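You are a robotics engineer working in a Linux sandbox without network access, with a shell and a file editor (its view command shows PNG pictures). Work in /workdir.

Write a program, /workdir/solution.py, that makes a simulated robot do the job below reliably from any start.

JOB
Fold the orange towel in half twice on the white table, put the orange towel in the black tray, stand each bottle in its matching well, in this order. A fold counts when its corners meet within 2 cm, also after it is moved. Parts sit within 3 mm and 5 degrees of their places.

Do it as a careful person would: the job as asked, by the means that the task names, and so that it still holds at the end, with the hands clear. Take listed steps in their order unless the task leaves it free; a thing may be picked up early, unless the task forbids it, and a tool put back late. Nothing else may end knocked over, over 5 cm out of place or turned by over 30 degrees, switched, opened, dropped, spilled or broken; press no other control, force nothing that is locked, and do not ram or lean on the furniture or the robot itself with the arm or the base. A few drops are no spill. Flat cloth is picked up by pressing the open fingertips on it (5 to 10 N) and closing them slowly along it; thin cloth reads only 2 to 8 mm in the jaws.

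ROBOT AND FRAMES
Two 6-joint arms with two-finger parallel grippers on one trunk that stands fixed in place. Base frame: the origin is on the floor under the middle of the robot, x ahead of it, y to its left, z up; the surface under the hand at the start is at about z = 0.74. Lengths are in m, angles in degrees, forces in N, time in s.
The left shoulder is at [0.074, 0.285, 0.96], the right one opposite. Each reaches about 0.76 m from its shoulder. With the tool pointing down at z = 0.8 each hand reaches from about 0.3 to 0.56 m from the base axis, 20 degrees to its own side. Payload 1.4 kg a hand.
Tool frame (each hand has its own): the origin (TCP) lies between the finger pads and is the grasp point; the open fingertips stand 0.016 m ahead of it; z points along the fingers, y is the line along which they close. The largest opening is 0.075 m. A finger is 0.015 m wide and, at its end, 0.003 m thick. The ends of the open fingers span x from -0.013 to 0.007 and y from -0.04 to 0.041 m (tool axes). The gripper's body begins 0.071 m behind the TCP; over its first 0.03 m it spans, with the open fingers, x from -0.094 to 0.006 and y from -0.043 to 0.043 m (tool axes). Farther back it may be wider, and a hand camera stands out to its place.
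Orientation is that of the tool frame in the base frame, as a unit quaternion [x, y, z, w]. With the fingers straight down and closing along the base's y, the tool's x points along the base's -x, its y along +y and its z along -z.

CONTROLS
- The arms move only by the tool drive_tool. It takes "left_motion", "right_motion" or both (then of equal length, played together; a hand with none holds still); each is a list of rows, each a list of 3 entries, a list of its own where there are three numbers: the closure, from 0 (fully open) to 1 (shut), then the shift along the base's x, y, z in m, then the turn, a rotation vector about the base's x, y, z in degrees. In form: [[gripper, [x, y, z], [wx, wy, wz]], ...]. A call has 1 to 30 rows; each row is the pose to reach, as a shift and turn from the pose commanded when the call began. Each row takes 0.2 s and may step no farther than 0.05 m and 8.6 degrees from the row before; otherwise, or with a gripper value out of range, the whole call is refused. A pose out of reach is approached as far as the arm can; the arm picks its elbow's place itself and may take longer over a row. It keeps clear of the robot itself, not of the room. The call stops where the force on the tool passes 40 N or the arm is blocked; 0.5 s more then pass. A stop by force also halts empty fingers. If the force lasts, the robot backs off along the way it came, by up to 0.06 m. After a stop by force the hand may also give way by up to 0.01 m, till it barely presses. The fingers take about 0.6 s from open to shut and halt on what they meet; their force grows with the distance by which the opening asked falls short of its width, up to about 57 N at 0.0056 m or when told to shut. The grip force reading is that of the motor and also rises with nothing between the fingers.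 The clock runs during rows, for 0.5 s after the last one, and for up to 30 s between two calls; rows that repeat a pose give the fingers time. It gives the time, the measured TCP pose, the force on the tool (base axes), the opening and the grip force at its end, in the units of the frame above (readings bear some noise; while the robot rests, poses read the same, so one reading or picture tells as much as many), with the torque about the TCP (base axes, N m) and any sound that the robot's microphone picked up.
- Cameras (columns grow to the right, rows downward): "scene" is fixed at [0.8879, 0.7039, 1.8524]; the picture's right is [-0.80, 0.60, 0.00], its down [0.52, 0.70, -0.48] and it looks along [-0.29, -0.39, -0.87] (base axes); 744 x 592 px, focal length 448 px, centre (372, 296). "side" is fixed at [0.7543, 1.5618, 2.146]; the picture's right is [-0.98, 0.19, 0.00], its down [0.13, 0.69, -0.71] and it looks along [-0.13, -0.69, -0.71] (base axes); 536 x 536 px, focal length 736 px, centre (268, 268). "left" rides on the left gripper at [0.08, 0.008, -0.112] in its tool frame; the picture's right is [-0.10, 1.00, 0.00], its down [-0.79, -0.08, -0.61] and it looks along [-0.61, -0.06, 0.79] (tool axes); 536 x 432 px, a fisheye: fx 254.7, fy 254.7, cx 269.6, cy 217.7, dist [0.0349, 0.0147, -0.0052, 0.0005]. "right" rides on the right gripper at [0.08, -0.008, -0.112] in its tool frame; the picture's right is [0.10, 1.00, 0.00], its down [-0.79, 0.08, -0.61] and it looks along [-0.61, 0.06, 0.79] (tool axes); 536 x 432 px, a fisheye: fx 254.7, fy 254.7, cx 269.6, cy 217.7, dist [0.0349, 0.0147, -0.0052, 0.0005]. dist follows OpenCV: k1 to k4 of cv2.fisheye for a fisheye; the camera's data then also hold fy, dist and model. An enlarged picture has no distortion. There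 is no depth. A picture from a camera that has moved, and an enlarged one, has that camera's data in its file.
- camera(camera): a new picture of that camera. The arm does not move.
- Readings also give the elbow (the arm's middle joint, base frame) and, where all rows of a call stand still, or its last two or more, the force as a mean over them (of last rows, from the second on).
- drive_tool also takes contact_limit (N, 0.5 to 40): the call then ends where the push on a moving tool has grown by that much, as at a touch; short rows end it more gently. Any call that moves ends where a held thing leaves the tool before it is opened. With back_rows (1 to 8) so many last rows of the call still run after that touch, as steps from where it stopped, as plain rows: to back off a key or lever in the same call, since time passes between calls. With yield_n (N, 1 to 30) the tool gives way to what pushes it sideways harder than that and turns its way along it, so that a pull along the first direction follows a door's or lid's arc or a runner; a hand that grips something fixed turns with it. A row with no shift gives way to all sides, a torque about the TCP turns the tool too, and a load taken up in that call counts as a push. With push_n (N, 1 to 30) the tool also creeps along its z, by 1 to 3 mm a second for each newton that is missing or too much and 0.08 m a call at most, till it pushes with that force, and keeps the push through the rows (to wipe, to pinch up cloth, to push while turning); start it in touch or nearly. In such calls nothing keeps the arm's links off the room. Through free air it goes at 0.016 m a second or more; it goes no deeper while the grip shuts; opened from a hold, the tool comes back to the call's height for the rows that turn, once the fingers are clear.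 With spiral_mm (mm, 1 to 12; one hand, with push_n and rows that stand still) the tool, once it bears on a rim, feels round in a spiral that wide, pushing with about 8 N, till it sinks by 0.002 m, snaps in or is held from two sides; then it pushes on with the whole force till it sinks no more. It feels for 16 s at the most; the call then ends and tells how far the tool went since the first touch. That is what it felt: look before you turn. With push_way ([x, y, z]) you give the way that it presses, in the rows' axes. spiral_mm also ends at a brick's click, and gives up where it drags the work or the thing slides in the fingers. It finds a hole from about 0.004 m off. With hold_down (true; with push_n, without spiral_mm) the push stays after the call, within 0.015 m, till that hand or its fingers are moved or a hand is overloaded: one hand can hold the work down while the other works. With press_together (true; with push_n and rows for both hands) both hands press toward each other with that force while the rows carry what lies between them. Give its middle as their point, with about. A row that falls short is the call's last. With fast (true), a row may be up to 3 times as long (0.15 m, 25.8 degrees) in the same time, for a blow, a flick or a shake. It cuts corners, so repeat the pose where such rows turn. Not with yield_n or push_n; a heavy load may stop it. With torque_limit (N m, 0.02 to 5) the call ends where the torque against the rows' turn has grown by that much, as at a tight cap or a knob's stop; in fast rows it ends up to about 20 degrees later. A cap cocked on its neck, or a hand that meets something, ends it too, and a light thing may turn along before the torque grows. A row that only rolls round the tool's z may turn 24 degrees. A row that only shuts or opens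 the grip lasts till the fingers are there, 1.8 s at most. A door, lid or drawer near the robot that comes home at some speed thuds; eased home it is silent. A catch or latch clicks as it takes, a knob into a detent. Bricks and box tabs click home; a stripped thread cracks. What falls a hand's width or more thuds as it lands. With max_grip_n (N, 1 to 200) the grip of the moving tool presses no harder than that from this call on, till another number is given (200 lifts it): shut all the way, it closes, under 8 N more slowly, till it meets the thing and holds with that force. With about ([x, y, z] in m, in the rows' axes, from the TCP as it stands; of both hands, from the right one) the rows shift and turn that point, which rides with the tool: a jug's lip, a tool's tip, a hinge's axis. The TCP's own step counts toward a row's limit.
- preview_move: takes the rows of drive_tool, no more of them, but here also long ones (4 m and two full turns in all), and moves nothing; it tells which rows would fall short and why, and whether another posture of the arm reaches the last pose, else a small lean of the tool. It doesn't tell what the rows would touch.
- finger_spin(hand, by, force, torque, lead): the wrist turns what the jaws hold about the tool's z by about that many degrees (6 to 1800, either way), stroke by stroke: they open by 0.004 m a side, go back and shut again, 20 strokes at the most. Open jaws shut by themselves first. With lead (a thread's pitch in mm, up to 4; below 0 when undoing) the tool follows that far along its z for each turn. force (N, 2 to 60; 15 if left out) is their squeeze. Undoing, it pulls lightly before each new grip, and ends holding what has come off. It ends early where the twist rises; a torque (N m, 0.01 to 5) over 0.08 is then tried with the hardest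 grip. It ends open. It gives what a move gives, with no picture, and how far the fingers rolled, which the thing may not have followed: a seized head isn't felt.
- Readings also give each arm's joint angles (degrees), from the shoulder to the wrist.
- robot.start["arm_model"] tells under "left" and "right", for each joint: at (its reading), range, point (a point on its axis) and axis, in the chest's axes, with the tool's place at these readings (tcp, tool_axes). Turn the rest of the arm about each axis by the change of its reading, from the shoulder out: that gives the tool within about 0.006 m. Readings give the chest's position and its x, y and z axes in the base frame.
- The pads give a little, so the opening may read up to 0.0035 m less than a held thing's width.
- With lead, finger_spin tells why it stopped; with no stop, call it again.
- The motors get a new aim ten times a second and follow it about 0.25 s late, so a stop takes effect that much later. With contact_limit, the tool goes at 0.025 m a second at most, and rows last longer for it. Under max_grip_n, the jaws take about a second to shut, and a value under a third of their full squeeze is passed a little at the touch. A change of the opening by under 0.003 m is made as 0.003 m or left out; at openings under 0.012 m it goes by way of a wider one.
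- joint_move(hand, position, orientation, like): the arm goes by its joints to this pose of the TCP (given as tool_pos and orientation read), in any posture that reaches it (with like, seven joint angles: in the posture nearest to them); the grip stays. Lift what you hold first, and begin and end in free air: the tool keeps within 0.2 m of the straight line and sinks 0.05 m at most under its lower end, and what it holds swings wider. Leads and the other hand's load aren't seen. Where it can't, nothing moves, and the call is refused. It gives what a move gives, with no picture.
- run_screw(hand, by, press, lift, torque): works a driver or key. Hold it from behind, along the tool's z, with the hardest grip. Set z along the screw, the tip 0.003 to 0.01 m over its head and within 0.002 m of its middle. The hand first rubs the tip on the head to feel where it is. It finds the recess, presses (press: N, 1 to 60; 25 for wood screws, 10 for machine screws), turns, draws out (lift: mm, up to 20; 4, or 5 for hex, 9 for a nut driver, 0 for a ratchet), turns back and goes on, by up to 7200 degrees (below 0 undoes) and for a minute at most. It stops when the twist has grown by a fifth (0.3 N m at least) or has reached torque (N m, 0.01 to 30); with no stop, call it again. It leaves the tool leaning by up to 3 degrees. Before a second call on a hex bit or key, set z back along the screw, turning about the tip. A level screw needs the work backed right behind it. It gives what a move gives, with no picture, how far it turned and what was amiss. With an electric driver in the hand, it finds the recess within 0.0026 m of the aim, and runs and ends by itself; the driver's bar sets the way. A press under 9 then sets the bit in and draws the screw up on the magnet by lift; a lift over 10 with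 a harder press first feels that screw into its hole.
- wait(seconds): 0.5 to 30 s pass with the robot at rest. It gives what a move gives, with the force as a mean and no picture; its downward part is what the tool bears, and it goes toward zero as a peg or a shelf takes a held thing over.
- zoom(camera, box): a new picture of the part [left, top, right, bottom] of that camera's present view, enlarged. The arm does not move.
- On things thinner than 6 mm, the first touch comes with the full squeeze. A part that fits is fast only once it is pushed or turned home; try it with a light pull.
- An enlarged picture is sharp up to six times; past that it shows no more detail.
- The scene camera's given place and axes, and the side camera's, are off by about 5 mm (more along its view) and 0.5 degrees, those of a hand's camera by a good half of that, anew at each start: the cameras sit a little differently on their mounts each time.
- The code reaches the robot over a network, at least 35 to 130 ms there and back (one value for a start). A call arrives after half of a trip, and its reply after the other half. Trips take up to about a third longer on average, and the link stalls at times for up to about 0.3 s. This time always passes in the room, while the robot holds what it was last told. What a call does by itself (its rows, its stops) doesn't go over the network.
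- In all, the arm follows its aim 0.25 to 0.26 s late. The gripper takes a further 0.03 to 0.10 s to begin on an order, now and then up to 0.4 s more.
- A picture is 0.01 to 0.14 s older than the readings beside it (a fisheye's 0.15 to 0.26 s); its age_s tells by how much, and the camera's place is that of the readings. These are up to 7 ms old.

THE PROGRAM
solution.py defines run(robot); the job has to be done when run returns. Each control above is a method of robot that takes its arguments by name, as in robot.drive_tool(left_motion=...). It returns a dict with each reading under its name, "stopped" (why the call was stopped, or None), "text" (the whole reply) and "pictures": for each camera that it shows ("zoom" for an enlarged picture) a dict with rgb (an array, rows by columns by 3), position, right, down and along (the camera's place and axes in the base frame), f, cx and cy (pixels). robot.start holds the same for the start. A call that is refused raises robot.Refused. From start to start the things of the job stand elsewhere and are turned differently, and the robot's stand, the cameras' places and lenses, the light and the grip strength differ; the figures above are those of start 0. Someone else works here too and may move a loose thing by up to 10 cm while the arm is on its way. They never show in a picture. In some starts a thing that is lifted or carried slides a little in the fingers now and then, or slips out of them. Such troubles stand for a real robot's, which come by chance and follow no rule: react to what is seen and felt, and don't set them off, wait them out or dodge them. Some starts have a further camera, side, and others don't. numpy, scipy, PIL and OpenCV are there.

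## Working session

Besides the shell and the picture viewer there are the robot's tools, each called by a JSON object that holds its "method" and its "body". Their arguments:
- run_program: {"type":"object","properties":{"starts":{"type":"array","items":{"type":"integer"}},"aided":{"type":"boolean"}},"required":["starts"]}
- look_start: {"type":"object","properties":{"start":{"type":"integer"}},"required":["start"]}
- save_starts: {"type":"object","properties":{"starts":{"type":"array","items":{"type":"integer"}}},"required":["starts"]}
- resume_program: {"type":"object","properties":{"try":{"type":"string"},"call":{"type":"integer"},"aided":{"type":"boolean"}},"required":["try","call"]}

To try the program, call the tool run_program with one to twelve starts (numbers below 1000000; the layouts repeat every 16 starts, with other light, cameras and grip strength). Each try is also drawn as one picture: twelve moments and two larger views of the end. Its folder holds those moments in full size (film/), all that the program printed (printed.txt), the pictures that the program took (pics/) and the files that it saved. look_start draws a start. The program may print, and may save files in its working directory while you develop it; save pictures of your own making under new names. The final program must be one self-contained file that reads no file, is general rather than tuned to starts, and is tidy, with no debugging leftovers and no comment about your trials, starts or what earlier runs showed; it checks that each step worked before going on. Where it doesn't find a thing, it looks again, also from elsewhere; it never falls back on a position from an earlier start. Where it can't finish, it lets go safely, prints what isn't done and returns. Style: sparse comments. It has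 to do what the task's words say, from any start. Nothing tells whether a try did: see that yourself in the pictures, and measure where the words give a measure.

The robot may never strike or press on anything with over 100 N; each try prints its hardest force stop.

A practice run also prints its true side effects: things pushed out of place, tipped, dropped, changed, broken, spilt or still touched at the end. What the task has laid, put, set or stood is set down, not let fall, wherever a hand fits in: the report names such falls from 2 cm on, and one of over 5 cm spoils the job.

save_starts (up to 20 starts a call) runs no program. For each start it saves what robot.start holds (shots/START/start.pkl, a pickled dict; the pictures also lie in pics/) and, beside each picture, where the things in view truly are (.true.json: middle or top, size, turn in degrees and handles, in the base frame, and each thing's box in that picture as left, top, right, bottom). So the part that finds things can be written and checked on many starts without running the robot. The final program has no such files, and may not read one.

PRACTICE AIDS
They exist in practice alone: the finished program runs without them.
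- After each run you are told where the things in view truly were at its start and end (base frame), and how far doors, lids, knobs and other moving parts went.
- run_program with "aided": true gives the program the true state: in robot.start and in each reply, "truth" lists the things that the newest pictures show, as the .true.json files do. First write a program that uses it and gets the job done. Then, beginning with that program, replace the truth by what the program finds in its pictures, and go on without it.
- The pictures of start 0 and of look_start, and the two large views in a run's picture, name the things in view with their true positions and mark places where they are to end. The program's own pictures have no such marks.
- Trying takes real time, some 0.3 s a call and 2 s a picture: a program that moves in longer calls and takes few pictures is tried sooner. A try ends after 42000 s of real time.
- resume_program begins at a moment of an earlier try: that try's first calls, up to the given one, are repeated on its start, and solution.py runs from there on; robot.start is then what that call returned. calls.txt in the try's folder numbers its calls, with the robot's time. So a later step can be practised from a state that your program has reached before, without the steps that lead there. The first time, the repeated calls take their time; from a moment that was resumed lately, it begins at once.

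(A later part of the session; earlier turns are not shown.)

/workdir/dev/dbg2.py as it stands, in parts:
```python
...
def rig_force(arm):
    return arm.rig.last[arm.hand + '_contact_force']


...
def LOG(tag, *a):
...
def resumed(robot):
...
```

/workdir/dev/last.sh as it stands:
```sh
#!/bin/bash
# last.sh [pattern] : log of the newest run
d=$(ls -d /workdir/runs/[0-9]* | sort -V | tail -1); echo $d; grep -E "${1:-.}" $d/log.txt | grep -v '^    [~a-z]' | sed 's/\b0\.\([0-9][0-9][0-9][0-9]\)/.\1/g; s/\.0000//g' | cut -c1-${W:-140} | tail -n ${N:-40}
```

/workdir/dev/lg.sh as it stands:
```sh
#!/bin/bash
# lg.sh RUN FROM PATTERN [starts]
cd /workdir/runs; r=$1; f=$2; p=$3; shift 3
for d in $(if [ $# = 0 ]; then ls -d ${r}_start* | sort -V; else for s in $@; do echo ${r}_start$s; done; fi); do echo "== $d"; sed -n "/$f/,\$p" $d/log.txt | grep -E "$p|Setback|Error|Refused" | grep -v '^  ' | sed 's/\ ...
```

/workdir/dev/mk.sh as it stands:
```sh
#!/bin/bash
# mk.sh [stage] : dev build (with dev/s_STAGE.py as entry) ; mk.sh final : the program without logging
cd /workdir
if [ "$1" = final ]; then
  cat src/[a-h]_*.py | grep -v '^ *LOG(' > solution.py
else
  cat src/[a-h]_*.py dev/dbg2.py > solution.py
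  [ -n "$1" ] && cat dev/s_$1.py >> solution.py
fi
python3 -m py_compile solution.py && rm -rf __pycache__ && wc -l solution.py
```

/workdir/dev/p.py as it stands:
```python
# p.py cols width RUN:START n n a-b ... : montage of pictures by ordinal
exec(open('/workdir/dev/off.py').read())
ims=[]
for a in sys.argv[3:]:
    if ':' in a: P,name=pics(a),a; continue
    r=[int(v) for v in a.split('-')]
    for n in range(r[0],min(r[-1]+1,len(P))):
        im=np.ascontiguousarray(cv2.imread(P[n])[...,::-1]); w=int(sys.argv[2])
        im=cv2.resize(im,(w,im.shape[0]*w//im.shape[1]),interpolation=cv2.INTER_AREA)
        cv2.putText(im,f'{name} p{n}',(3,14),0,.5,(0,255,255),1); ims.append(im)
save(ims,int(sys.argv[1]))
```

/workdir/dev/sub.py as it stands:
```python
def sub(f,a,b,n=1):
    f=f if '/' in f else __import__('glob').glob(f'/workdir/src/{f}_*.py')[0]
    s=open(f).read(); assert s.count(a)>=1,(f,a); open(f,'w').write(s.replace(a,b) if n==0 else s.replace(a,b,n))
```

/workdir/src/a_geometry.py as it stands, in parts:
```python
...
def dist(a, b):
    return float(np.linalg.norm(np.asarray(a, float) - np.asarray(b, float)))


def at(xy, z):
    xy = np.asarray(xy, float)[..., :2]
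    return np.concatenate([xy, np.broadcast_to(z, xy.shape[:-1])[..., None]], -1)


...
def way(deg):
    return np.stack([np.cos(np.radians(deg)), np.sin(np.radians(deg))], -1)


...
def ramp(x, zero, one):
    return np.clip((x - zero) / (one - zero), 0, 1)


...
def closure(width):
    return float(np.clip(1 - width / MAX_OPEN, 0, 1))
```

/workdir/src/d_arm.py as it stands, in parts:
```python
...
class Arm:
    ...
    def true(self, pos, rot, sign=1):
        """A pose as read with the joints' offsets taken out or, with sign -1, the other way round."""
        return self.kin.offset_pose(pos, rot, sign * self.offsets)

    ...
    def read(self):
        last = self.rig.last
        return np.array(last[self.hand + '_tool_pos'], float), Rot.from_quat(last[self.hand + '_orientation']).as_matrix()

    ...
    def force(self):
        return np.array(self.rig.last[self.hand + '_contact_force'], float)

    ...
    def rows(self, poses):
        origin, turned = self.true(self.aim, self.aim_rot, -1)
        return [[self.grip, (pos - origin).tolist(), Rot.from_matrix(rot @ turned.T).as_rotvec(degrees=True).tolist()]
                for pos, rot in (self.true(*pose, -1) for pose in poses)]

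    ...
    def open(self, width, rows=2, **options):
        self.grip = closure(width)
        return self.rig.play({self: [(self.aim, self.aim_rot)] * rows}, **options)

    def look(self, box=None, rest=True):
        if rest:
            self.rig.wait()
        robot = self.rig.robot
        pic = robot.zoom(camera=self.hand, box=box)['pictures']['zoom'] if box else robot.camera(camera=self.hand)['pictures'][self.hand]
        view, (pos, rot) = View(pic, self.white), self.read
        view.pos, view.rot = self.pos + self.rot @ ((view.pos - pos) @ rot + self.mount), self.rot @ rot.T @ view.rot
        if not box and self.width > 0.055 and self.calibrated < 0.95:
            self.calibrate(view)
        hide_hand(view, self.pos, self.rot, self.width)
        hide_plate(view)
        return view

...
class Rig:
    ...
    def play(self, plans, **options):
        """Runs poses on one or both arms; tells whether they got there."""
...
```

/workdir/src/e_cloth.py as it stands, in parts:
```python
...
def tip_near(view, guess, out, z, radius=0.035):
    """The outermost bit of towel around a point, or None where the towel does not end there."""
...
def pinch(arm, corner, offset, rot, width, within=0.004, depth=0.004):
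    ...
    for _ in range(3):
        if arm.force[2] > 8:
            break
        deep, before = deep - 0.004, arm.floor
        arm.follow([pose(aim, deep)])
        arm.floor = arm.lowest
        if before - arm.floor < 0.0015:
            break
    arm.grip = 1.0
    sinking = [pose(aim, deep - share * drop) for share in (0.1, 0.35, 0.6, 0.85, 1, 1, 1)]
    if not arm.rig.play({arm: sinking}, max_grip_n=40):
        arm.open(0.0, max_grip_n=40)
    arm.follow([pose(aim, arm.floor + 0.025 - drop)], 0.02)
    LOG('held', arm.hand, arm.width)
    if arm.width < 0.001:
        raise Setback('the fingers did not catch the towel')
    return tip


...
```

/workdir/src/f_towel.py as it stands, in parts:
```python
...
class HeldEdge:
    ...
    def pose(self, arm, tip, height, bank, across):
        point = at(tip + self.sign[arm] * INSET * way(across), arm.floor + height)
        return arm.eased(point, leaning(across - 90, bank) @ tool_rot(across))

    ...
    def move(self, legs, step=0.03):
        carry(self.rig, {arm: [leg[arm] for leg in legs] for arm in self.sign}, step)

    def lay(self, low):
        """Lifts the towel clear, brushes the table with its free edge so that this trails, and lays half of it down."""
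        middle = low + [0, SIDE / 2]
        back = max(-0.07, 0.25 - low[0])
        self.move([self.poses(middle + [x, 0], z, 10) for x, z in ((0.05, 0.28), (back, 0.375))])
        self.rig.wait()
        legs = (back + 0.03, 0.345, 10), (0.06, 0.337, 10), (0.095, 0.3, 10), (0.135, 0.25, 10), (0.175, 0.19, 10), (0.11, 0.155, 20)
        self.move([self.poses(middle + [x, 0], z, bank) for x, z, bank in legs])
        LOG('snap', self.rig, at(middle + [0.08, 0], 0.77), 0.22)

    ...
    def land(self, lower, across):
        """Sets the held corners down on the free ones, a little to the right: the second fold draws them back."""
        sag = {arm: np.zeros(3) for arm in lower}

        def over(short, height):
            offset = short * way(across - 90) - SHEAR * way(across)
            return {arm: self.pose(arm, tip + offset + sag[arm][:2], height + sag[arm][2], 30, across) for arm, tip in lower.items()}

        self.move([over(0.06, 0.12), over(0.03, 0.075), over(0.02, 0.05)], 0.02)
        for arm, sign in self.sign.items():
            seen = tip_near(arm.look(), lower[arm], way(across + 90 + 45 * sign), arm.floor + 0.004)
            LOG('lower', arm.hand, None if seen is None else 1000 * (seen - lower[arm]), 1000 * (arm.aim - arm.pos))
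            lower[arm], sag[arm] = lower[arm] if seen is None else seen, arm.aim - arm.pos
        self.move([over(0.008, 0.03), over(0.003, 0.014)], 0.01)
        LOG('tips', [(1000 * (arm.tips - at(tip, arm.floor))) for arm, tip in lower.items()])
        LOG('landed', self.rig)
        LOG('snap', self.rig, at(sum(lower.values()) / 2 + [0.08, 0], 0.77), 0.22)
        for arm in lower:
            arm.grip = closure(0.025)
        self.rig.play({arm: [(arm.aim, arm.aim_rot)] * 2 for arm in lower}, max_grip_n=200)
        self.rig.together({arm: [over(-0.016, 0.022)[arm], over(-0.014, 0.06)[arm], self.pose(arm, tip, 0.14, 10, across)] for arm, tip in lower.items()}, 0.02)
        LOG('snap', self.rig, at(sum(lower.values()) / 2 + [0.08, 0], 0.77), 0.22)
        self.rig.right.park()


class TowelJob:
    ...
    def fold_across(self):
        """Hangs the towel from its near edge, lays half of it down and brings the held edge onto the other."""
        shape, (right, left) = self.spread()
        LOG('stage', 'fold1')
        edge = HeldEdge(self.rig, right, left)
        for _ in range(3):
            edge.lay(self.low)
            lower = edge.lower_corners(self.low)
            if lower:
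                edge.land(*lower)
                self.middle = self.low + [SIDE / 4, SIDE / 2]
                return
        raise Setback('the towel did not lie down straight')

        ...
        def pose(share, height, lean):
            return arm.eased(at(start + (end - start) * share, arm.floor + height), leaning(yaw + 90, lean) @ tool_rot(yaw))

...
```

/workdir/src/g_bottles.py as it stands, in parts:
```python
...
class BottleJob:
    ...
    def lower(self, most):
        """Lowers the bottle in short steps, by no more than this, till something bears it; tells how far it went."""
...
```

```bash
cd /workdir && N=60 W=200 dev/last.sh 'snap|lower|edge|tips|stage|oblong|held|Setback|call'
```

```text
/workdir/runs/051_start11
[6 p2] stage fold1
[23 p5] held right .0025
[33 p7] call left  [-4.4  1.8 20.5] 1 stopped in row 7 (left hand): the force on the tool passed its limit at 40 N (the readings are from after the stop); the commanded pose is now the measured one
[35 p7] held left .0027
[40 p8] snap (358 132 743) (105 4 160) (383 487 744) (93 -7 147)
[42 p9] lower right [.3713 .1346] (([.3692 .1325] 1))
[44 p10] lower left [.3713 .4916] (([.3887 .4954] 1))
[44 p10] edge .3634 86.9248
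[47 p11] lower right [-2.7  2.3] [-3.8 -2.3  1.5]
[49 p12] lower left [-1.7  0.7] [ 0.6  1.8 -0.5]
[50 p12] tips ([ 3.5 10.6 15.4] [  5.9 -18.3  17.7])
[55 p15] snap (361 133 743) (-9 -2 27) (378 484 743) (11 -5 16)
[58 p16] snap (359 134 743) (-11 -11 7) (358 469 743) (24 17 1)
[59 p16] stage fold2
[62 p17] oblong (.3751 .1982) .9147 89.3279
[63 p18] snap (359 134 743) (-11 -11 7) (358 469 743) (24 17 1)
[79 p21] held left .0036
[80 p22] snap (359 134 743) (-11 -11 7) (364 469 751) (22 7 7)
[83 p23] lower [-4.2  3.8]
[87 p25] snap (347 123 750) (16 -6 2) (357 134 743) (13 180 25)
[89 p25] stage stow
[95 p27] oblong (.2317 .1836) .8765 85.9590
[96 p28] snap (347 123 749) (14 -6 3) (357 134 743) (13 180 25)
[96 p28] crash Traceback (most recent call last):
  File "solution.py", line 1770, in stage
<run_path>.Setback: the fold came out crooked
```

```bash
cd /workdir && python3 dev/p.py 4 420 051:11 9 14-17 19 22-26 29
```

```text
(no output)
```

View /tmp/m.png

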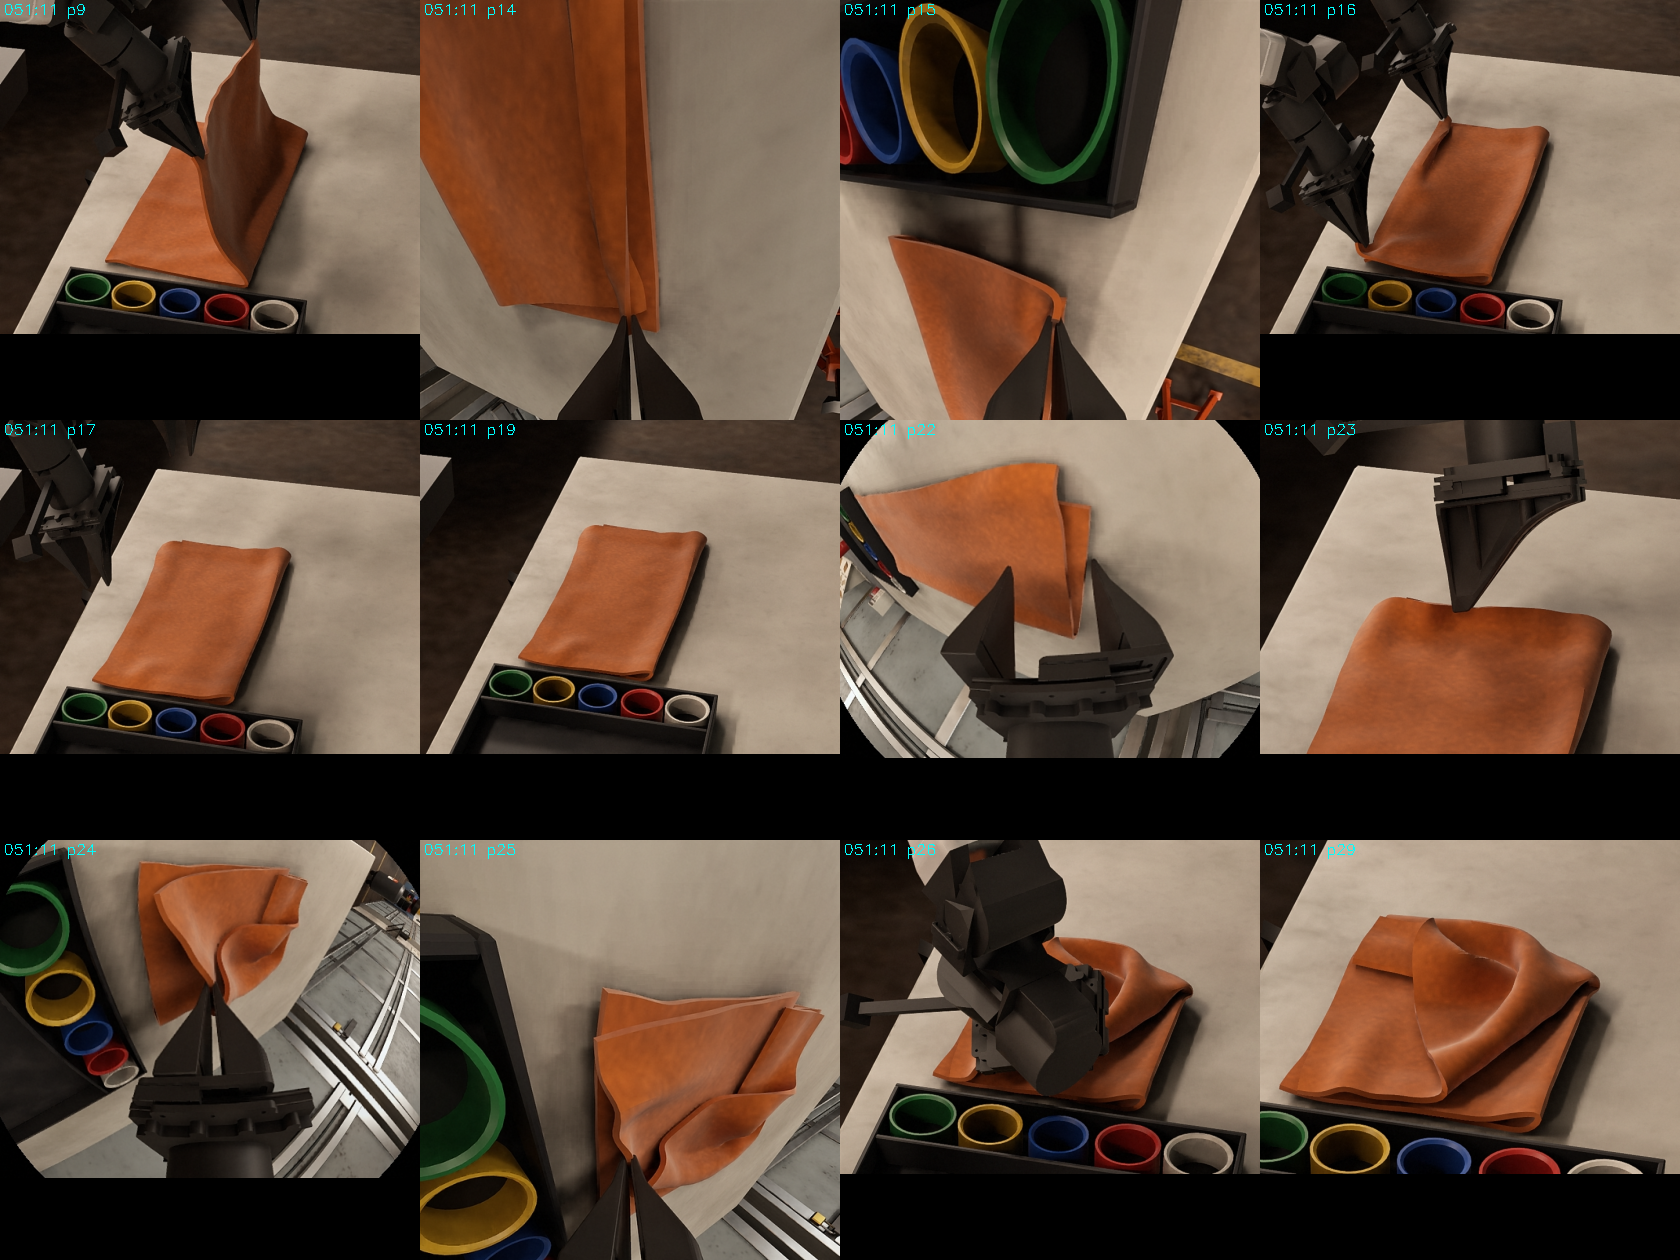

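```bash
cd /workdir && python3 dev/p.py 3 560 051:11 8 11 13 14 16; grep -E 'touch|hover' runs/051_start11/log.txt
```

```text
[11 p3] hover right [4.3 4.3]
[15 p4] touch right floor 0.7475 miss [-2.7 -7.4] False (-1.1000 0.3000 7.3000)
[20 p5] touch right floor 0.7477 miss [-0.2     0.5103] False (-1.3000 -0.4000 5.1000)
[27 p6] hover left [-8.2 -0.8]
[31 p7] touch left floor 0.7427 miss [-0.9 -2.5] False (-2.4000 -0.5000 7.2000)
[67 p19] hover left [0. 0.]
[71 p20] touch left floor 0.7464 miss [-6.4 10.2] False (-1.8000 -0.8000 5.7000)
[76 p21] touch left floor 0.7441 miss [-0.5 -2.1] False (-0.9000 -1.5000 3.6000)
```

View /tmp/m.png

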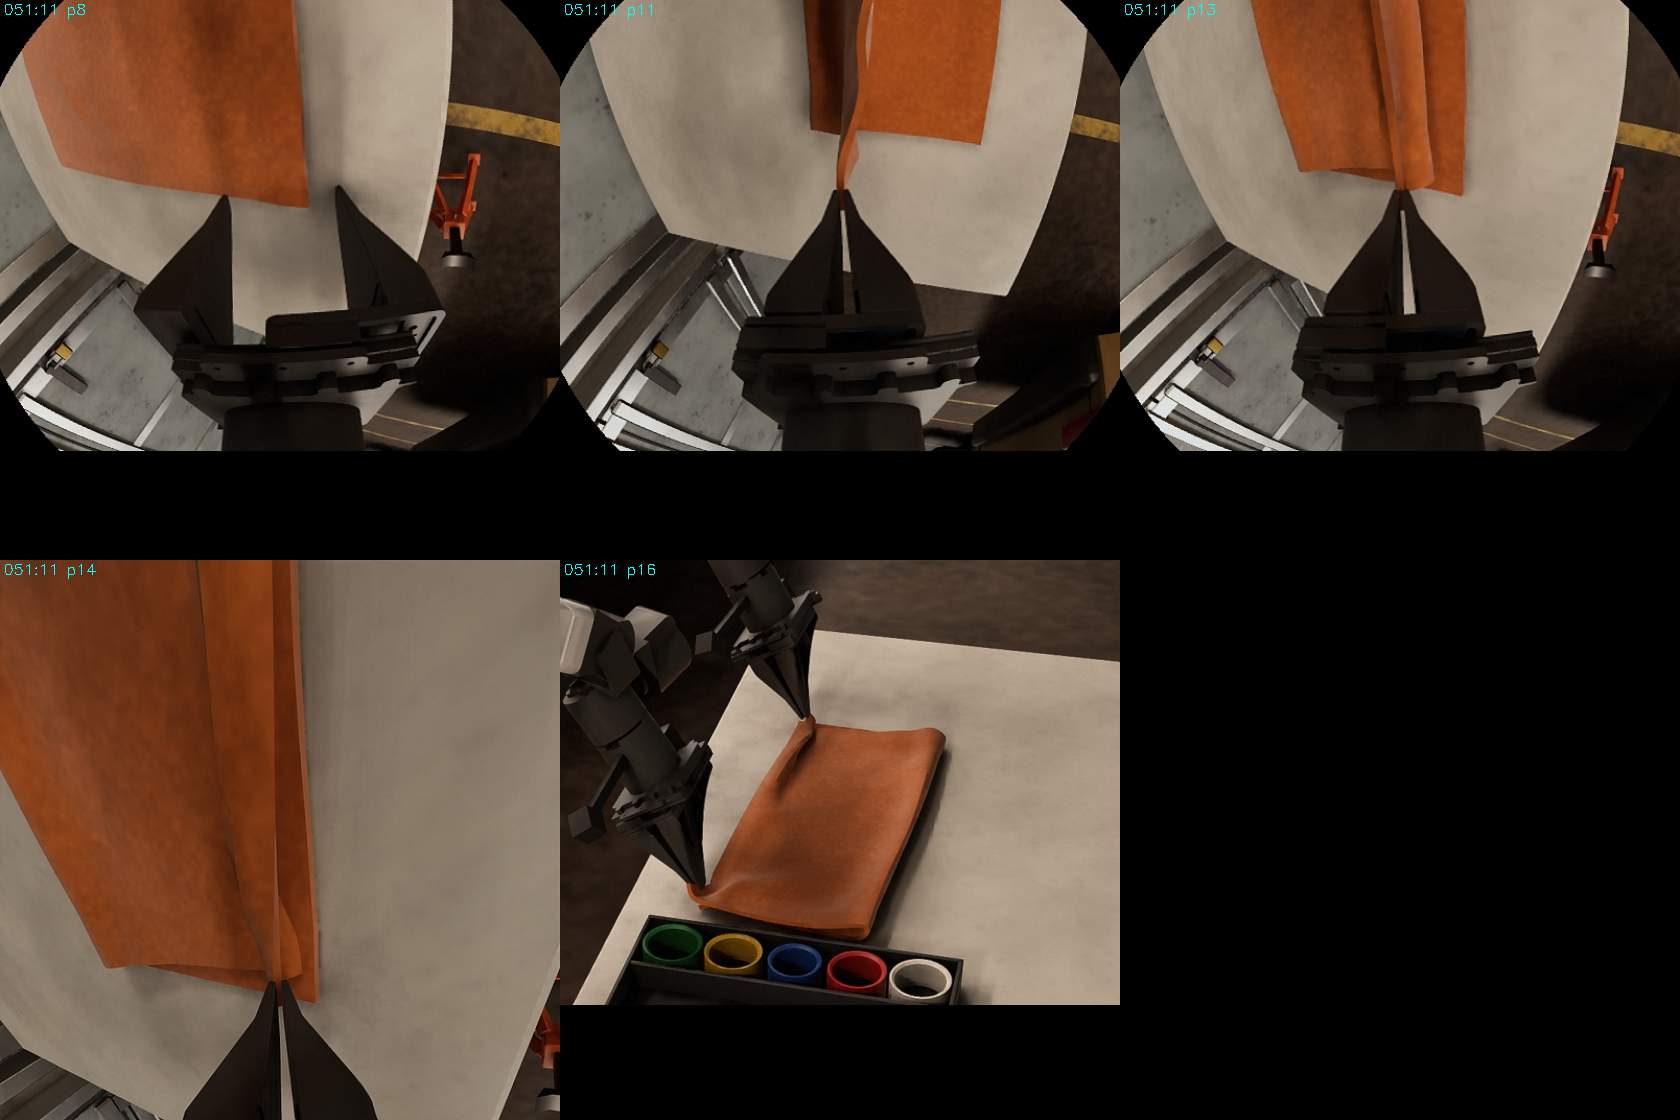

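```bash
cd /workdir && python3 - <<'EOF'
exec(open('dev/sub.py').read())
sub('d','''        return [[self.grip, (pos - origin).tolist(), Rot.from_matrix(rot @ turned.T).as_rotvec(degrees=True).tolist()]
                for pos, rot in (self.true(*pose, -1) for pose in poses)]''','''        return [[float(grip), (pos - origin).tolist(), Rot.from_matrix(rot @ turned.T).as_rotvec(degrees=True).tolist()]
                for grip, (pos, rot) in zip(np.broadcast_to(self.grip, len(poses)), (self.true(*pose, -1) for pose in poses))]''')
sub('d','''    def look(self, box=None, rest=True):''','''    def shut_along(self, poses, lead, **options):
        """Shuts the fingers evenly along these poses; they are told to be shut some rows before the last."""
        self.grip = np.minimum(np.linspace(self.grip, 1 + (1 - self.grip) * lead / (len(poses) - lead), len(poses) + 1)[1:], 1)
        arrived = self.rig.play({self: poses}, **options)
        self.grip = 1.0
        return arrived or self.open(0.0, **options)

    def look(self, box=None, rest=True):''')
sub('e','''    arm.grip = 1.0
    sinking = [pose(aim, deep - share * drop) for share in (0.1, 0.35, 0.6, 0.85, 1, 1, 1)]
    if not arm.rig.play({arm: sinking}, max_grip_n=40):
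        arm.open(0.0, max_grip_n=40)
''','''    arm.shut_along([pose(aim, deep - drop * ramp(row, 0, 10)) for row in range(1, 14)], 3, max_grip_n=40)
    LOG('shut', arm.hand, 1000 * (arm.tips - at(tip + offset, arm.floor)), rig_force(arm))
''')
sub('f','''(0.175, 0.19, 10), (0.11, 0.155, 20)''','''(0.18, 0.18, 10), (0.125, 0.12, 22)''')
sub('f','''        self.move([over(0.06, 0.12), over(0.03, 0.075), over(0.02, 0.05)], 0.02)
        for arm, sign in self.sign.items():
            seen = tip_near(arm.look(), lower[arm], way(across + 90 + 45 * sign), arm.floor + 0.004)
            LOG('lower', arm.hand, None if seen is None else 1000 * (seen - lower[arm]), 1000 * (arm.aim - arm.pos))
            lower[arm], sag[arm] = lower[arm] if seen is None else seen, arm.aim - arm.pos
        self.move([over(0.008, 0.03), over(0.003, 0.014)], 0.01)
''','''        for legs in ([(0.075, 0.105), (0.053, 0.075), (0.038, 0.05)], [(0.028, 0.03), (0.021, 0.018)]):
            self.move([over(*leg) for leg in legs], 0.015)
            for arm, sign in self.sign.items():
                seen = tip_near(arm.look(), lower[arm], way(across + 90 + 45 * sign), arm.floor + 0.004)
                LOG('lower', arm.hand, None if seen is None else 1000 * (seen - lower[arm]), 1000 * (arm.aim - arm.pos))
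                lower[arm] = seen if seen is not None and dist(seen, lower[arm]) < 0.015 else lower[arm]
                sag[arm] = arm.aim - arm.pos
            LOG('snap', self.rig, at(sum(lower.values()) / 2 + [0.08, 0], 0.77), 0.22)
        self.move([over(0.009, 0.014)], 0.01)
''')
sub('f','''[over(-0.016, 0.022)[arm], over(-0.014, 0.06)[arm]''','''[over(-0.012, 0.022)[arm], over(-0.01, 0.06)[arm]''')
sub('f','''        LOG('landed', self.rig)
        LOG('snap', self.rig, at(sum(lower.values()) / 2 + [0.08, 0], 0.77), 0.22)
''','''        LOG('snap', self.rig, at(sum(lower.values()) / 2 + [0.08, 0], 0.77), 0.22)
''')
EOF
dev/mk.sh f1
```

```text
1775 solution.py
```

{"method": "resume_program", "body": {"try": "045_start11", "call": 195, "aided": true}}

```text
start 11: the program ran to its end; ended at 373 s after 71 calls; force stops 0; side effects: none; picture: runs/052_start11/film.png
truly, at the start (base frame, m): orange towel middle [0.482, 0.33, 0.759], its own corners [[0.441, 0.406, 0.744], [0.368, 0.296, 0.743], [0.646, 0.242, 0.745], [0.479, 0.433, 0.747]], 32% lying open; white table top [0.65, 0.115, 0.74], turned -90.0 degrees; black tray top [0.47, -0.108, 0.744], turned -90.0 degrees; glaze bottle middle [0.496, -0.403, 0.795], turned -163.0 degrees; polish bottle middle [0.49, -0.294, 0.795], turned -110.0 degrees; sealant bottle middle [0.338, -0.301, 0.79], turned 148.0 degrees; compound bottle middle [0.413, -0.314, 0.79], turned 54.0 degrees; wax bottle middle [0.42, -0.432, 0.785], turned 91.0 degrees; black tray middle [0.47, -0.075, 0.755], turned -90.0 degrees
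truly, at the end (base frame, m): orange towel middle [0.45, 0.297, 0.746], its own corners [[0.388, 0.475, 0.749], [0.349, 0.124, 0.753], [0.338, 0.132, 0.743], [0.381, 0.488, 0.743]], 53% lying open; white table top [0.65, 0.115, 0.74], turned -90.0 degrees; black tray top [0.47, -0.108, 0.744], turned -90.0 degrees; glaze bottle middle [0.496, -0.403, 0.795], turned -163.0 degrees; polish bottle middle [0.49, -0.294, 0.795], turned -110.0 degrees; sealant bottle middle [0.338, -0.301, 0.79], turned 148.0 degrees; compound bottle middle [0.413, -0.314, 0.79], turned 54.0 degrees; wax bottle middle [0.42, -0.432, 0.785], turned 91.0 degrees
```

{"method": "resume_program", "body": {"try": "045_start3", "call": 99, "aided": true}}

```text
start 3: the program ran to its end; ended at 220 s after 68 calls; force stops 1, the hardest at 40 N; side effects: none; picture: runs/053_start3/film.png
truly, at the start (base frame, m): orange towel middle [0.486, 0.254, 0.76], its own corners [[0.396, 0.308, 0.743], [0.38, 0.19, 0.743], [0.67, 0.215, 0.745], [0.472, 0.356, 0.745]], 33% lying open; white table top [0.6, 0.065, 0.74], turned -90.0 degrees; black tray top [0.42, -0.158, 0.744], turned -90.0 degrees; glaze bottle middle [0.506, -0.456, 0.795], turned -60.0 degrees; polish bottle middle [0.4, -0.483, 0.795], turned 138.0 degrees; sealant bottle middle [0.682, -0.286, 0.79], turned 160.0 degrees; compound bottle middle [0.368, -0.352, 0.79], turned 158.0 degrees; wax bottle middle [0.59, -0.333, 0.785], turned 37.0 degrees; black tray middle [0.42, -0.125, 0.755], turned -90.0 degrees; timing belt middle [0.48, -0.785, 0.751], turned 0.0 degrees; brown kit box lid flap middle [0.435, -0.891, 0.741], turned to 0.0 degrees (shut 90.0, open 0.0)
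truly, at the end (base frame, m): orange towel middle [0.426, 0.264, 0.746], its own corners [[0.348, 0.086, 0.758], [0.336, 0.087, 0.743], [0.33, 0.441, 0.743], [0.344, 0.434, 0.754]], 52% lying open; white table top [0.6, 0.065, 0.74], turned -90.0 degrees; black tray top [0.42, -0.158, 0.744], turned -90.0 degrees; glaze bottle middle [0.506, -0.456, 0.795], turned -60.0 degrees; polish bottle middle [0.4, -0.483, 0.795], turned 138.0 degrees; sealant bottle middle [0.682, -0.286, 0.79], turned 160.0 degrees; compound bottle middle [0.368, -0.352, 0.79], turned 158.0 degrees; wax bottle middle [0.59, -0.333, 0.785], turned 37.0 degrees; black tray middle [0.42, -0.125, 0.755], turned -90.0 degrees
truly, parts that move: brown kit box lid flap turns from 90 (shut) to 0 (open) degrees: 0 at the start, 0 to 0 on the way, 0 at the end
```

```bash
cd /workdir && for r in 052 053; do W=160 dev/lg.sh $r 'stage fold1' 'snap|lower|edge|tips|stage|oblong|held|shut|call'; done
```

```text
== 052_start11
[6 p2] stage fold1
[22 p5] shut right [8.6 9.9 6.2] (-.4000 .6000 5.3000)
[23 p5] held right .0025
[38 p8] shut left [5.8 1.8 3.7] (-.8000 -.4000 4.1000)
[39 p8] held left .0028
[44 p9] snap (354 134 743) (122 5 125) (379 489 743) (110 -10 113)
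[46 p10] lower right [.3713 .1346] (([.3655 .1344] 1))
[48 p11] lower left [.3713 .4916] (([.3855 0.497 ] 1))
[48 p11] edge .3631 86.8427
[51 p12] lower right [-2.7  2.3] [-2.3 -3.4 -2.3]
[53 p13] lower left [-1.2 -0.8] [ 1.7  1.6 -4.7]
[54 p14] snap (354 134 743) (34 -3 63) (379 489 743) (39 -12 48)
[57 p15] lower right [ 0.8 -0.2] [-2.9 -4.3 -2.6]
[59 p16] lower left None [ 0.9  2.  -5.4]
[60 p17] snap (354 134 743) (14 -2 29) (383 490 743) (19 -12 11)
[61 p17] tips ([12.3  8.  12.6] [  9.1 -22.4  12.8])
[62 p18] snap (346 136 743) (14 -5 23) (379 489 743) (14 -12 7)
[65 p19] snap (338 132 743) (11 -8 10) (381 488 743) (7 -13 6)
[66 p19] stage fold2
[69 p20] oblong (.3731 .1875) .9533 83.3342
[70 p21] snap (338 132 743) (11 -8 10) (381 488 743) (7 -13 6)
== 053_start3
[3 p1] stage fold1
[19 p4] shut right [ 5.7 10.7  2.9] (-1 -1.3000 3.5000)
[20 p4] held right .0026
[34 p7] call left  [-2.4  1.7 13.1] .9000 stopped in row 6 (left hand): the force on the tool passed its limit at 40 N (the readings are from after the stop); t
[35 p7] shut left [-1.1  0.2  7.8] (-1.3000 .5000 2)
[36 p7] held left .0025
[41 p8] snap (348 89 744) (93 14 123) (340 443 743) (116 -11 118)
[43 p9] lower right [.3138 .0964] (([.3483 .0978] 1))
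[45 p10] lower left [.3138 .4534] (([.3197 .4561] 1))
[45 p10] edge .3594 94.5726
[48 p11] lower right [-1.7  4.3] [-1.4 -3.8  5.4]
[50 p12] lower left [-1.2 -0.8] [ 0.5  4.  -0.2]
[51 p13] snap (348 89 744) (39 13 49) (340 443 743) (37 -10 53)
[54 p14] lower right [-0.2 -0.2] [-2.8 -5.2  0.4]
[56 p15] lower left [-1.2 -0.8] [ 0.1  5.1 -0.2]
[57 p16] snap (348 89 744) (21 13 28) (339 442 743) (21 -8 21)
[58 p16] tips ([ 9.1  9.8 10.1] [ 12.2 -19.6  14.5])
[59 p17] snap (343 87 743) (14 13 16) (328 440 743) (20 -7 17)
[62 p18] snap (336 87 743) (12 -1 15) (330 441 743) (14 -7 11)
[63 p18] stage fold2
[66 p19] oblong (.3671 .1949) .9380 93.1371
[67 p20] snap (336 87 743) (12 -1 15) (330 441 743) (14 -7 11)
```

```bash
cd /workdir && python3 - <<'EOF'
exec(open('dev/sub.py').read())
s=open('src/f_towel.py').read()
a=s.index("        for legs in ([(0.075, 0.105)"); b=s.index("        LOG('tips'")
s=s[:a]+'''        for legs in ([(0.085, 0.11)], [(0.064, 0.105), (0.043, 0.075), (0.03, 0.05)]):
            self.move([over(*leg) for leg in legs], 0.015)
            sag = {arm: arm.aim - arm.pos for arm in lower}
        for arm, sign in self.sign.items():
            seen = tip_near(arm.look(), lower[arm], way(across + 90 + 45 * sign), arm.floor + 0.004, 0.02)
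            LOG('lower', arm.hand, None if seen is None else 1000 * (seen - lower[arm]), 1000 * (arm.aim - arm.pos))
            lower[arm] = lower[arm] if seen is None else seen
        LOG('snap', self.rig, at(sum(lower.values()) / 2 + [0.08, 0], 0.77), 0.22)
        self.move([over(0.019, 0.03), over(0.011, 0.018)], 0.01)
'''+s[b:]
s=s.replace("arm.grip = closure(0.025)","arm.grip = closure(0.018)").replace("[over(-0.012, 0.022)[arm], over(-0.01, 0.06)[arm]","[over(-0.008, 0.03)[arm], over(-0.012, 0.06)[arm]")
open('src/f_towel.py','w').write(s)
sub('e','''    for _ in range(3):
        if arm.force[2] > 8:
            break''','''    for _ in range(3):
        if arm.force[2] > (8 if drop < 0.003 else 3):
            break''')
EOF
dev/mk.sh f1
```

```text
1775 solution.py
```

{"method": "resume_program", "body": {"try": "045_start11", "call": 195, "aided": true}}

```text
start 11: the program ran to its end; ended at 373 s after 67 calls; force stops 0; side effects: none; picture: runs/054_start11/film.png
truly, at the start (base frame, m): orange towel middle [0.482, 0.33, 0.759], its own corners [[0.441, 0.406, 0.744], [0.368, 0.296, 0.743], [0.646, 0.242, 0.745], [0.479, 0.433, 0.747]], 32% lying open; white table top [0.65, 0.115, 0.74], turned -90.0 degrees; black tray top [0.47, -0.108, 0.744], turned -90.0 degrees; glaze bottle middle [0.496, -0.403, 0.795], turned -163.0 degrees; polish bottle middle [0.49, -0.294, 0.795], turned -110.0 degrees; sealant bottle middle [0.338, -0.301, 0.79], turned 148.0 degrees; compound bottle middle [0.413, -0.314, 0.79], turned 54.0 degrees; wax bottle middle [0.42, -0.432, 0.785], turned 91.0 degrees; black tray middle [0.47, -0.075, 0.755], turned -90.0 degrees
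truly, at the end (base frame, m): orange towel middle [0.457, 0.307, 0.746], its own corners [[0.385, 0.485, 0.749], [0.36, 0.131, 0.755], [0.357, 0.14, 0.743], [0.388, 0.495, 0.745]], 52% lying open; white table top [0.65, 0.115, 0.74], turned -90.0 degrees; black tray top [0.47, -0.108, 0.744], turned -90.0 degrees; glaze bottle middle [0.496, -0.403, 0.795], turned -163.0 degrees; polish bottle middle [0.49, -0.294, 0.795], turned -110.0 degrees; sealant bottle middle [0.338, -0.301, 0.79], turned 148.0 degrees; compound bottle middle [0.413, -0.314, 0.79], turned 54.0 degrees; wax bottle middle [0.42, -0.432, 0.785], turned 91.0 degrees
```

{"method": "resume_program", "body": {"try": "045_start3", "call": 99, "aided": true}}

```text
start 3: the program ran to its end; ended at 219 s after 65 calls; force stops 1, the hardest at 40 N; side effects: none; picture: runs/055_start3/film.png
truly, at the start (base frame, m): orange towel middle [0.486, 0.254, 0.76], its own corners [[0.396, 0.308, 0.743], [0.38, 0.19, 0.743], [0.67, 0.215, 0.745], [0.472, 0.356, 0.745]], 33% lying open; white table top [0.6, 0.065, 0.74], turned -90.0 degrees; black tray top [0.42, -0.158, 0.744], turned -90.0 degrees; glaze bottle middle [0.506, -0.456, 0.795], turned -60.0 degrees; polish bottle middle [0.4, -0.483, 0.795], turned 138.0 degrees; sealant bottle middle [0.682, -0.286, 0.79], turned 160.0 degrees; compound bottle middle [0.368, -0.352, 0.79], turned 158.0 degrees; wax bottle middle [0.59, -0.333, 0.785], turned 37.0 degrees; black tray middle [0.42, -0.125, 0.755], turned -90.0 degrees; timing belt middle [0.48, -0.785, 0.751], turned 0.0 degrees; brown kit box lid flap middle [0.435, -0.891, 0.741], turned to 0.0 degrees (shut 90.0, open 0.0)
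truly, at the end (base frame, m): orange towel middle [0.436, 0.256, 0.746], its own corners [[0.359, 0.073, 0.755], [0.356, 0.081, 0.743], [0.345, 0.435, 0.743], [0.349, 0.427, 0.754]], 52% lying open; white table top [0.6, 0.065, 0.74], turned -90.0 degrees; black tray top [0.42, -0.158, 0.744], turned -90.0 degrees; glaze bottle middle [0.506, -0.456, 0.795], turned -60.0 degrees; polish bottle middle [0.4, -0.483, 0.795], turned 138.0 degrees; sealant bottle middle [0.682, -0.286, 0.79], turned 160.0 degrees; compound bottle middle [0.368, -0.352, 0.79], turned 158.0 degrees; wax bottle middle [0.59, -0.333, 0.785], turned 37.0 degrees; black tray middle [0.42, -0.125, 0.755], turned -90.0 degrees
truly, parts that move: brown kit box lid flap turns from 90 (shut) to 0 (open) degrees: 0 at the start, 0 to 0 on the way, 0 at the end
```

```bash
cd /workdir && for r in 054 055; do W=160 dev/lg.sh $r 'stage fold1' 'snap|lower|tips|stage|oblong|shut|call'; done
```

```text
== 054_start11
[6 p2] stage fold1
[21 p5] shut right [7.1 8.7 5.9] (-1.4000 -3.3000 5)
[36 p8] shut left [ 3.6 -0.2  3.3] ( -.8000 3.9000)
[42 p9] snap (358 139 743) (118 0 127) (385 495 745) (106 -13 115)
[44 p10] lower right [.3713 .1346] (([.3698 .1395] 1))
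[46 p11] lower left [.3713 .4916] (([.3911 .5028] 1))
[50 p12] lower right [-1.7  1.3] [-3.  -7.3 -2.5]
[52 p13] lower left [-0.2  1.2] [ 2.7  5.1 -3.4]
[53 p14] snap (358 139 743) (25 -2 62) (385 495 745) (32 -10 50)
[54 p14] tips ([14.  10.4 20.9] [  8.2 -23.8  18.3])
[55 p15] snap (358 139 743) (7 -1 32) (388 495 746) (8 -8 12)
[58 p16] snap (357 140 743) (3 -9 12) (388 495 745) (-3 -10 4)
[59 p16] stage fold2
[65 p18] oblong (.3752 .1814) .9373 85.2834
[66 p19] snap (357 140 743) (3 -9 12) (388 495 745) (-3 -10 4)
== 055_start3
[3 p1] stage fold1
[18 p4] shut right [3.9 7.4 1.5] (-1.5000 -1.6000 3.9000)
[33 p7] call left  [-0.5  0.7 16.7] .5000 stopped in row 3 (left hand): the force on the tool passed its limit at 40 N (the readings are from after the stop); t
[34 p7] shut left [-2.   0.5  9.5] (-.3000 .8000 1.2000)
[40 p8] snap (356 81 743) (76 7 130) (344 435 743) (113 -5 116)
[42 p9] lower right [.3138 .0964] (([.3565 .0899] 1))
[44 p10] lower left [.3138 .4534] (([.3228 .4477] 1))
[48 p11] lower right [-1.   2.8] [-1.5 -5.4  2.9]
[50 p12] lower left [-.6667  .6667] [2.7 6.2 1.2]
[51 p13] snap (356 81 743) (27 -3 64) (344 435 743) (29 -10 54)
[52 p13] tips ([11.3 11.8 22.8] [ 13.8 -19.4  17.4])
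[53 p14] snap (356 81 744) (7 -3 36) (344 434 743) (11 -8 17)
[56 p15] snap (356 81 743) (3 -8 12) (345 435 743) (4 -8 11)
[57 p15] stage fold2
[63 p17] oblong (.3675 .1811) .9538 93.6347
[64 p18] snap (356 81 743) (3 -8 12) (345 435 743) (4 -8 11)
```

```bash
cd /workdir && sed -n '128,135p' runs/055_start3/calls.txt | cut -c1-100; grep -E 'touch|hover' runs/055_start3/log.txt; cat > dev/s_jam.py <<'EOF'


def stage(robot):
    rig, tray = resumed(robot)
    arm = rig.left
    p0, r0 = arm.tips, arm.rot
    LOG('at', 1000 * p0, r0[:, 2], rig.last['left_joint angles'], rig_force(arm))
    for k in range(1, 9):
        rig.last = robot.drive_tool(left_motion=[[min(1, 0.2 + 0.1 * k), [0, 0, -0.0016], [0, 0, 0]]], max_grip_n=40)
        LOG('step', arm.width, 1000 * (arm.tips - p0), Rot.from_matrix(arm.rot @ r0.T).as_rotvec(degrees=True), rig_force(arm), rig.last['left_wrist_torque'], rig.last['left_grasp_force'], rig.last['stopped'])
    arm.look([150, 100, 390, 294])
EOF
dev/mk.sh jam
```

```text
128 175.3 s drive_tool
129 176.1 s drive_tool
130 177.7 s drive_tool
131 178.8 s wait
132 178.9 s camera
133 180.1 s drive_tool
134 182.1 s drive_tool
135 182.8 s drive_tool
[8 p2] hover right [ 7.4 -0.4]
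[12 p3] touch right floor 0.7487 miss [-2.2 -7.5] False (-2.4000 -2.0000 6.8000)
[17 p4] touch right floor 0.7488 miss [0.9701 0.2649] False (-2.6000 -1.2000 5.1000)
[23 p5] hover left [-17.3  -9.2]
[27 p6] touch left floor 0.7433 miss [-0.8 -3.1] False (-6.8000 -1.6000 18.2000)
[32 p7] touch left floor 0.7439 miss [-0.6208 -0.5333] False (-4.3000 -0.2000 11.3000)
1775 solution.py
```

{"method": "resume_program", "body": {"try": "055_start3", "call": 132, "aided": true}}

```text
start 3: the program ran to its end; ended at 189 s after 11 calls; force stops 0; side effects: pk towel is still touched; picture: runs/056_start3/film.png
truly, at the start (base frame, m): orange towel middle [0.486, 0.254, 0.76], its own corners [[0.396, 0.308, 0.743], [0.38, 0.19, 0.743], [0.67, 0.215, 0.745], [0.472, 0.356, 0.745]], 33% lying open; white table top [0.6, 0.065, 0.74], turned -90.0 degrees; black tray top [0.42, -0.158, 0.744], turned -90.0 degrees; glaze bottle middle [0.506, -0.456, 0.795], turned -60.0 degrees; polish bottle middle [0.4, -0.483, 0.795], turned 138.0 degrees; sealant bottle middle [0.682, -0.286, 0.79], turned 160.0 degrees; compound bottle middle [0.368, -0.352, 0.79], turned 158.0 degrees; wax bottle middle [0.59, -0.333, 0.785], turned 37.0 degrees; black tray middle [0.42, -0.125, 0.755], turned -90.0 degrees; timing belt middle [0.48, -0.785, 0.751], turned 0.0 degrees; brown kit box lid flap middle [0.435, -0.891, 0.741], turned to 0.0 degrees (shut 90.0, open 0.0)
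truly, at the end (base frame, m): orange towel middle [0.528, 0.342, 0.744], its own corners [[0.389, 0.134, 0.775], [0.721, 0.205, 0.743], [0.674, 0.551, 0.75], [0.355, 0.475, 0.748]], 92% lying open; white table top [0.6, 0.065, 0.74], turned -90.0 degrees; black tray top [0.42, -0.158, 0.744], turned -90.0 degrees; glaze bottle middle [0.506, -0.456, 0.795], turned -60.0 degrees; polish bottle middle [0.4, -0.483, 0.795], turned 138.0 degrees; sealant bottle middle [0.682, -0.286, 0.79], turned 160.0 degrees; compound bottle middle [0.368, -0.352, 0.79], turned 158.0 degrees; wax bottle middle [0.59, -0.333, 0.785], turned 37.0 degrees; black tray middle [0.42, -0.125, 0.755], turned -90.0 degrees
truly, parts that move: brown kit box lid flap turns from 90 (shut) to 0 (open) degrees: 0 at the start, 0 to 0 on the way, 0 at the end
```

```bash
cd /workdir && W=200 dev/last.sh; python3 dev/p.py 2 500 055:3 8 056:3 2
```

```text
/workdir/runs/056_start3
[0 p0] at [324.5 472.2 756.9] [ .4282  .0535 -.9021] (-46.7000 21.9000  139.9000 -5.2000 73.3000 54.8000) (-4.2000 -.5000 11.1000)
[1 p0] step .0529 [-1.1 -0.5 -1.8] [-0.479   .2029  .1469] (-5.5000 -1.7000 11.2000) (.0600 .4300 .0700) .1000 None
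[2 p0] step .0448 [-1.7 -0.6 -3.7] [-.6761  .3572  .1847] (-5.9000 -2.8000 13.8000) (.0800 .4000 .0700) .1000 None
[3 p0] step .0378 [-1.9 -0.4 -5.1] [-.8728  .1567  .3999] (-4.4000 .5000 12.7000) (-.0500 .4600 .0500)  None
[4 p0] step .0298 [-2.8 -0.2 -6.7] [-.9252  .4893  .4665] (-6.1000  13.6000) (-.0100 .3600 .0400) .6000 None
[5 p0] step .0229 [-2.4  0.4 -8.2] [-.4529  .2793  .3201] (-7.3000 -1.8000 14.1000) (.1100 .3200 .0700) .1000 None
[6 p0] step .0149 [-2.4  0.3 -9.9] [-.8254  0.082   .5759] (-5.5000 2.3000 13) (.0200 .3300 -.0200)  None
[7 p0] step .0076 [  6.2   3.4 -11.2] [ .2284 -1.3982  .0676] (-1.8000 -1 2.2000) (.0600 -.0700 -.1000) .2000 None
[8 p0] step .0016 [ 9.5  4.6 -9.6] [ 0.3 -2.8 -0.2] (-1.4000 -1.4000 8.1000) (.0700 .0300 .1100) 52.2000 None
[10 p1] end 188.6000
```

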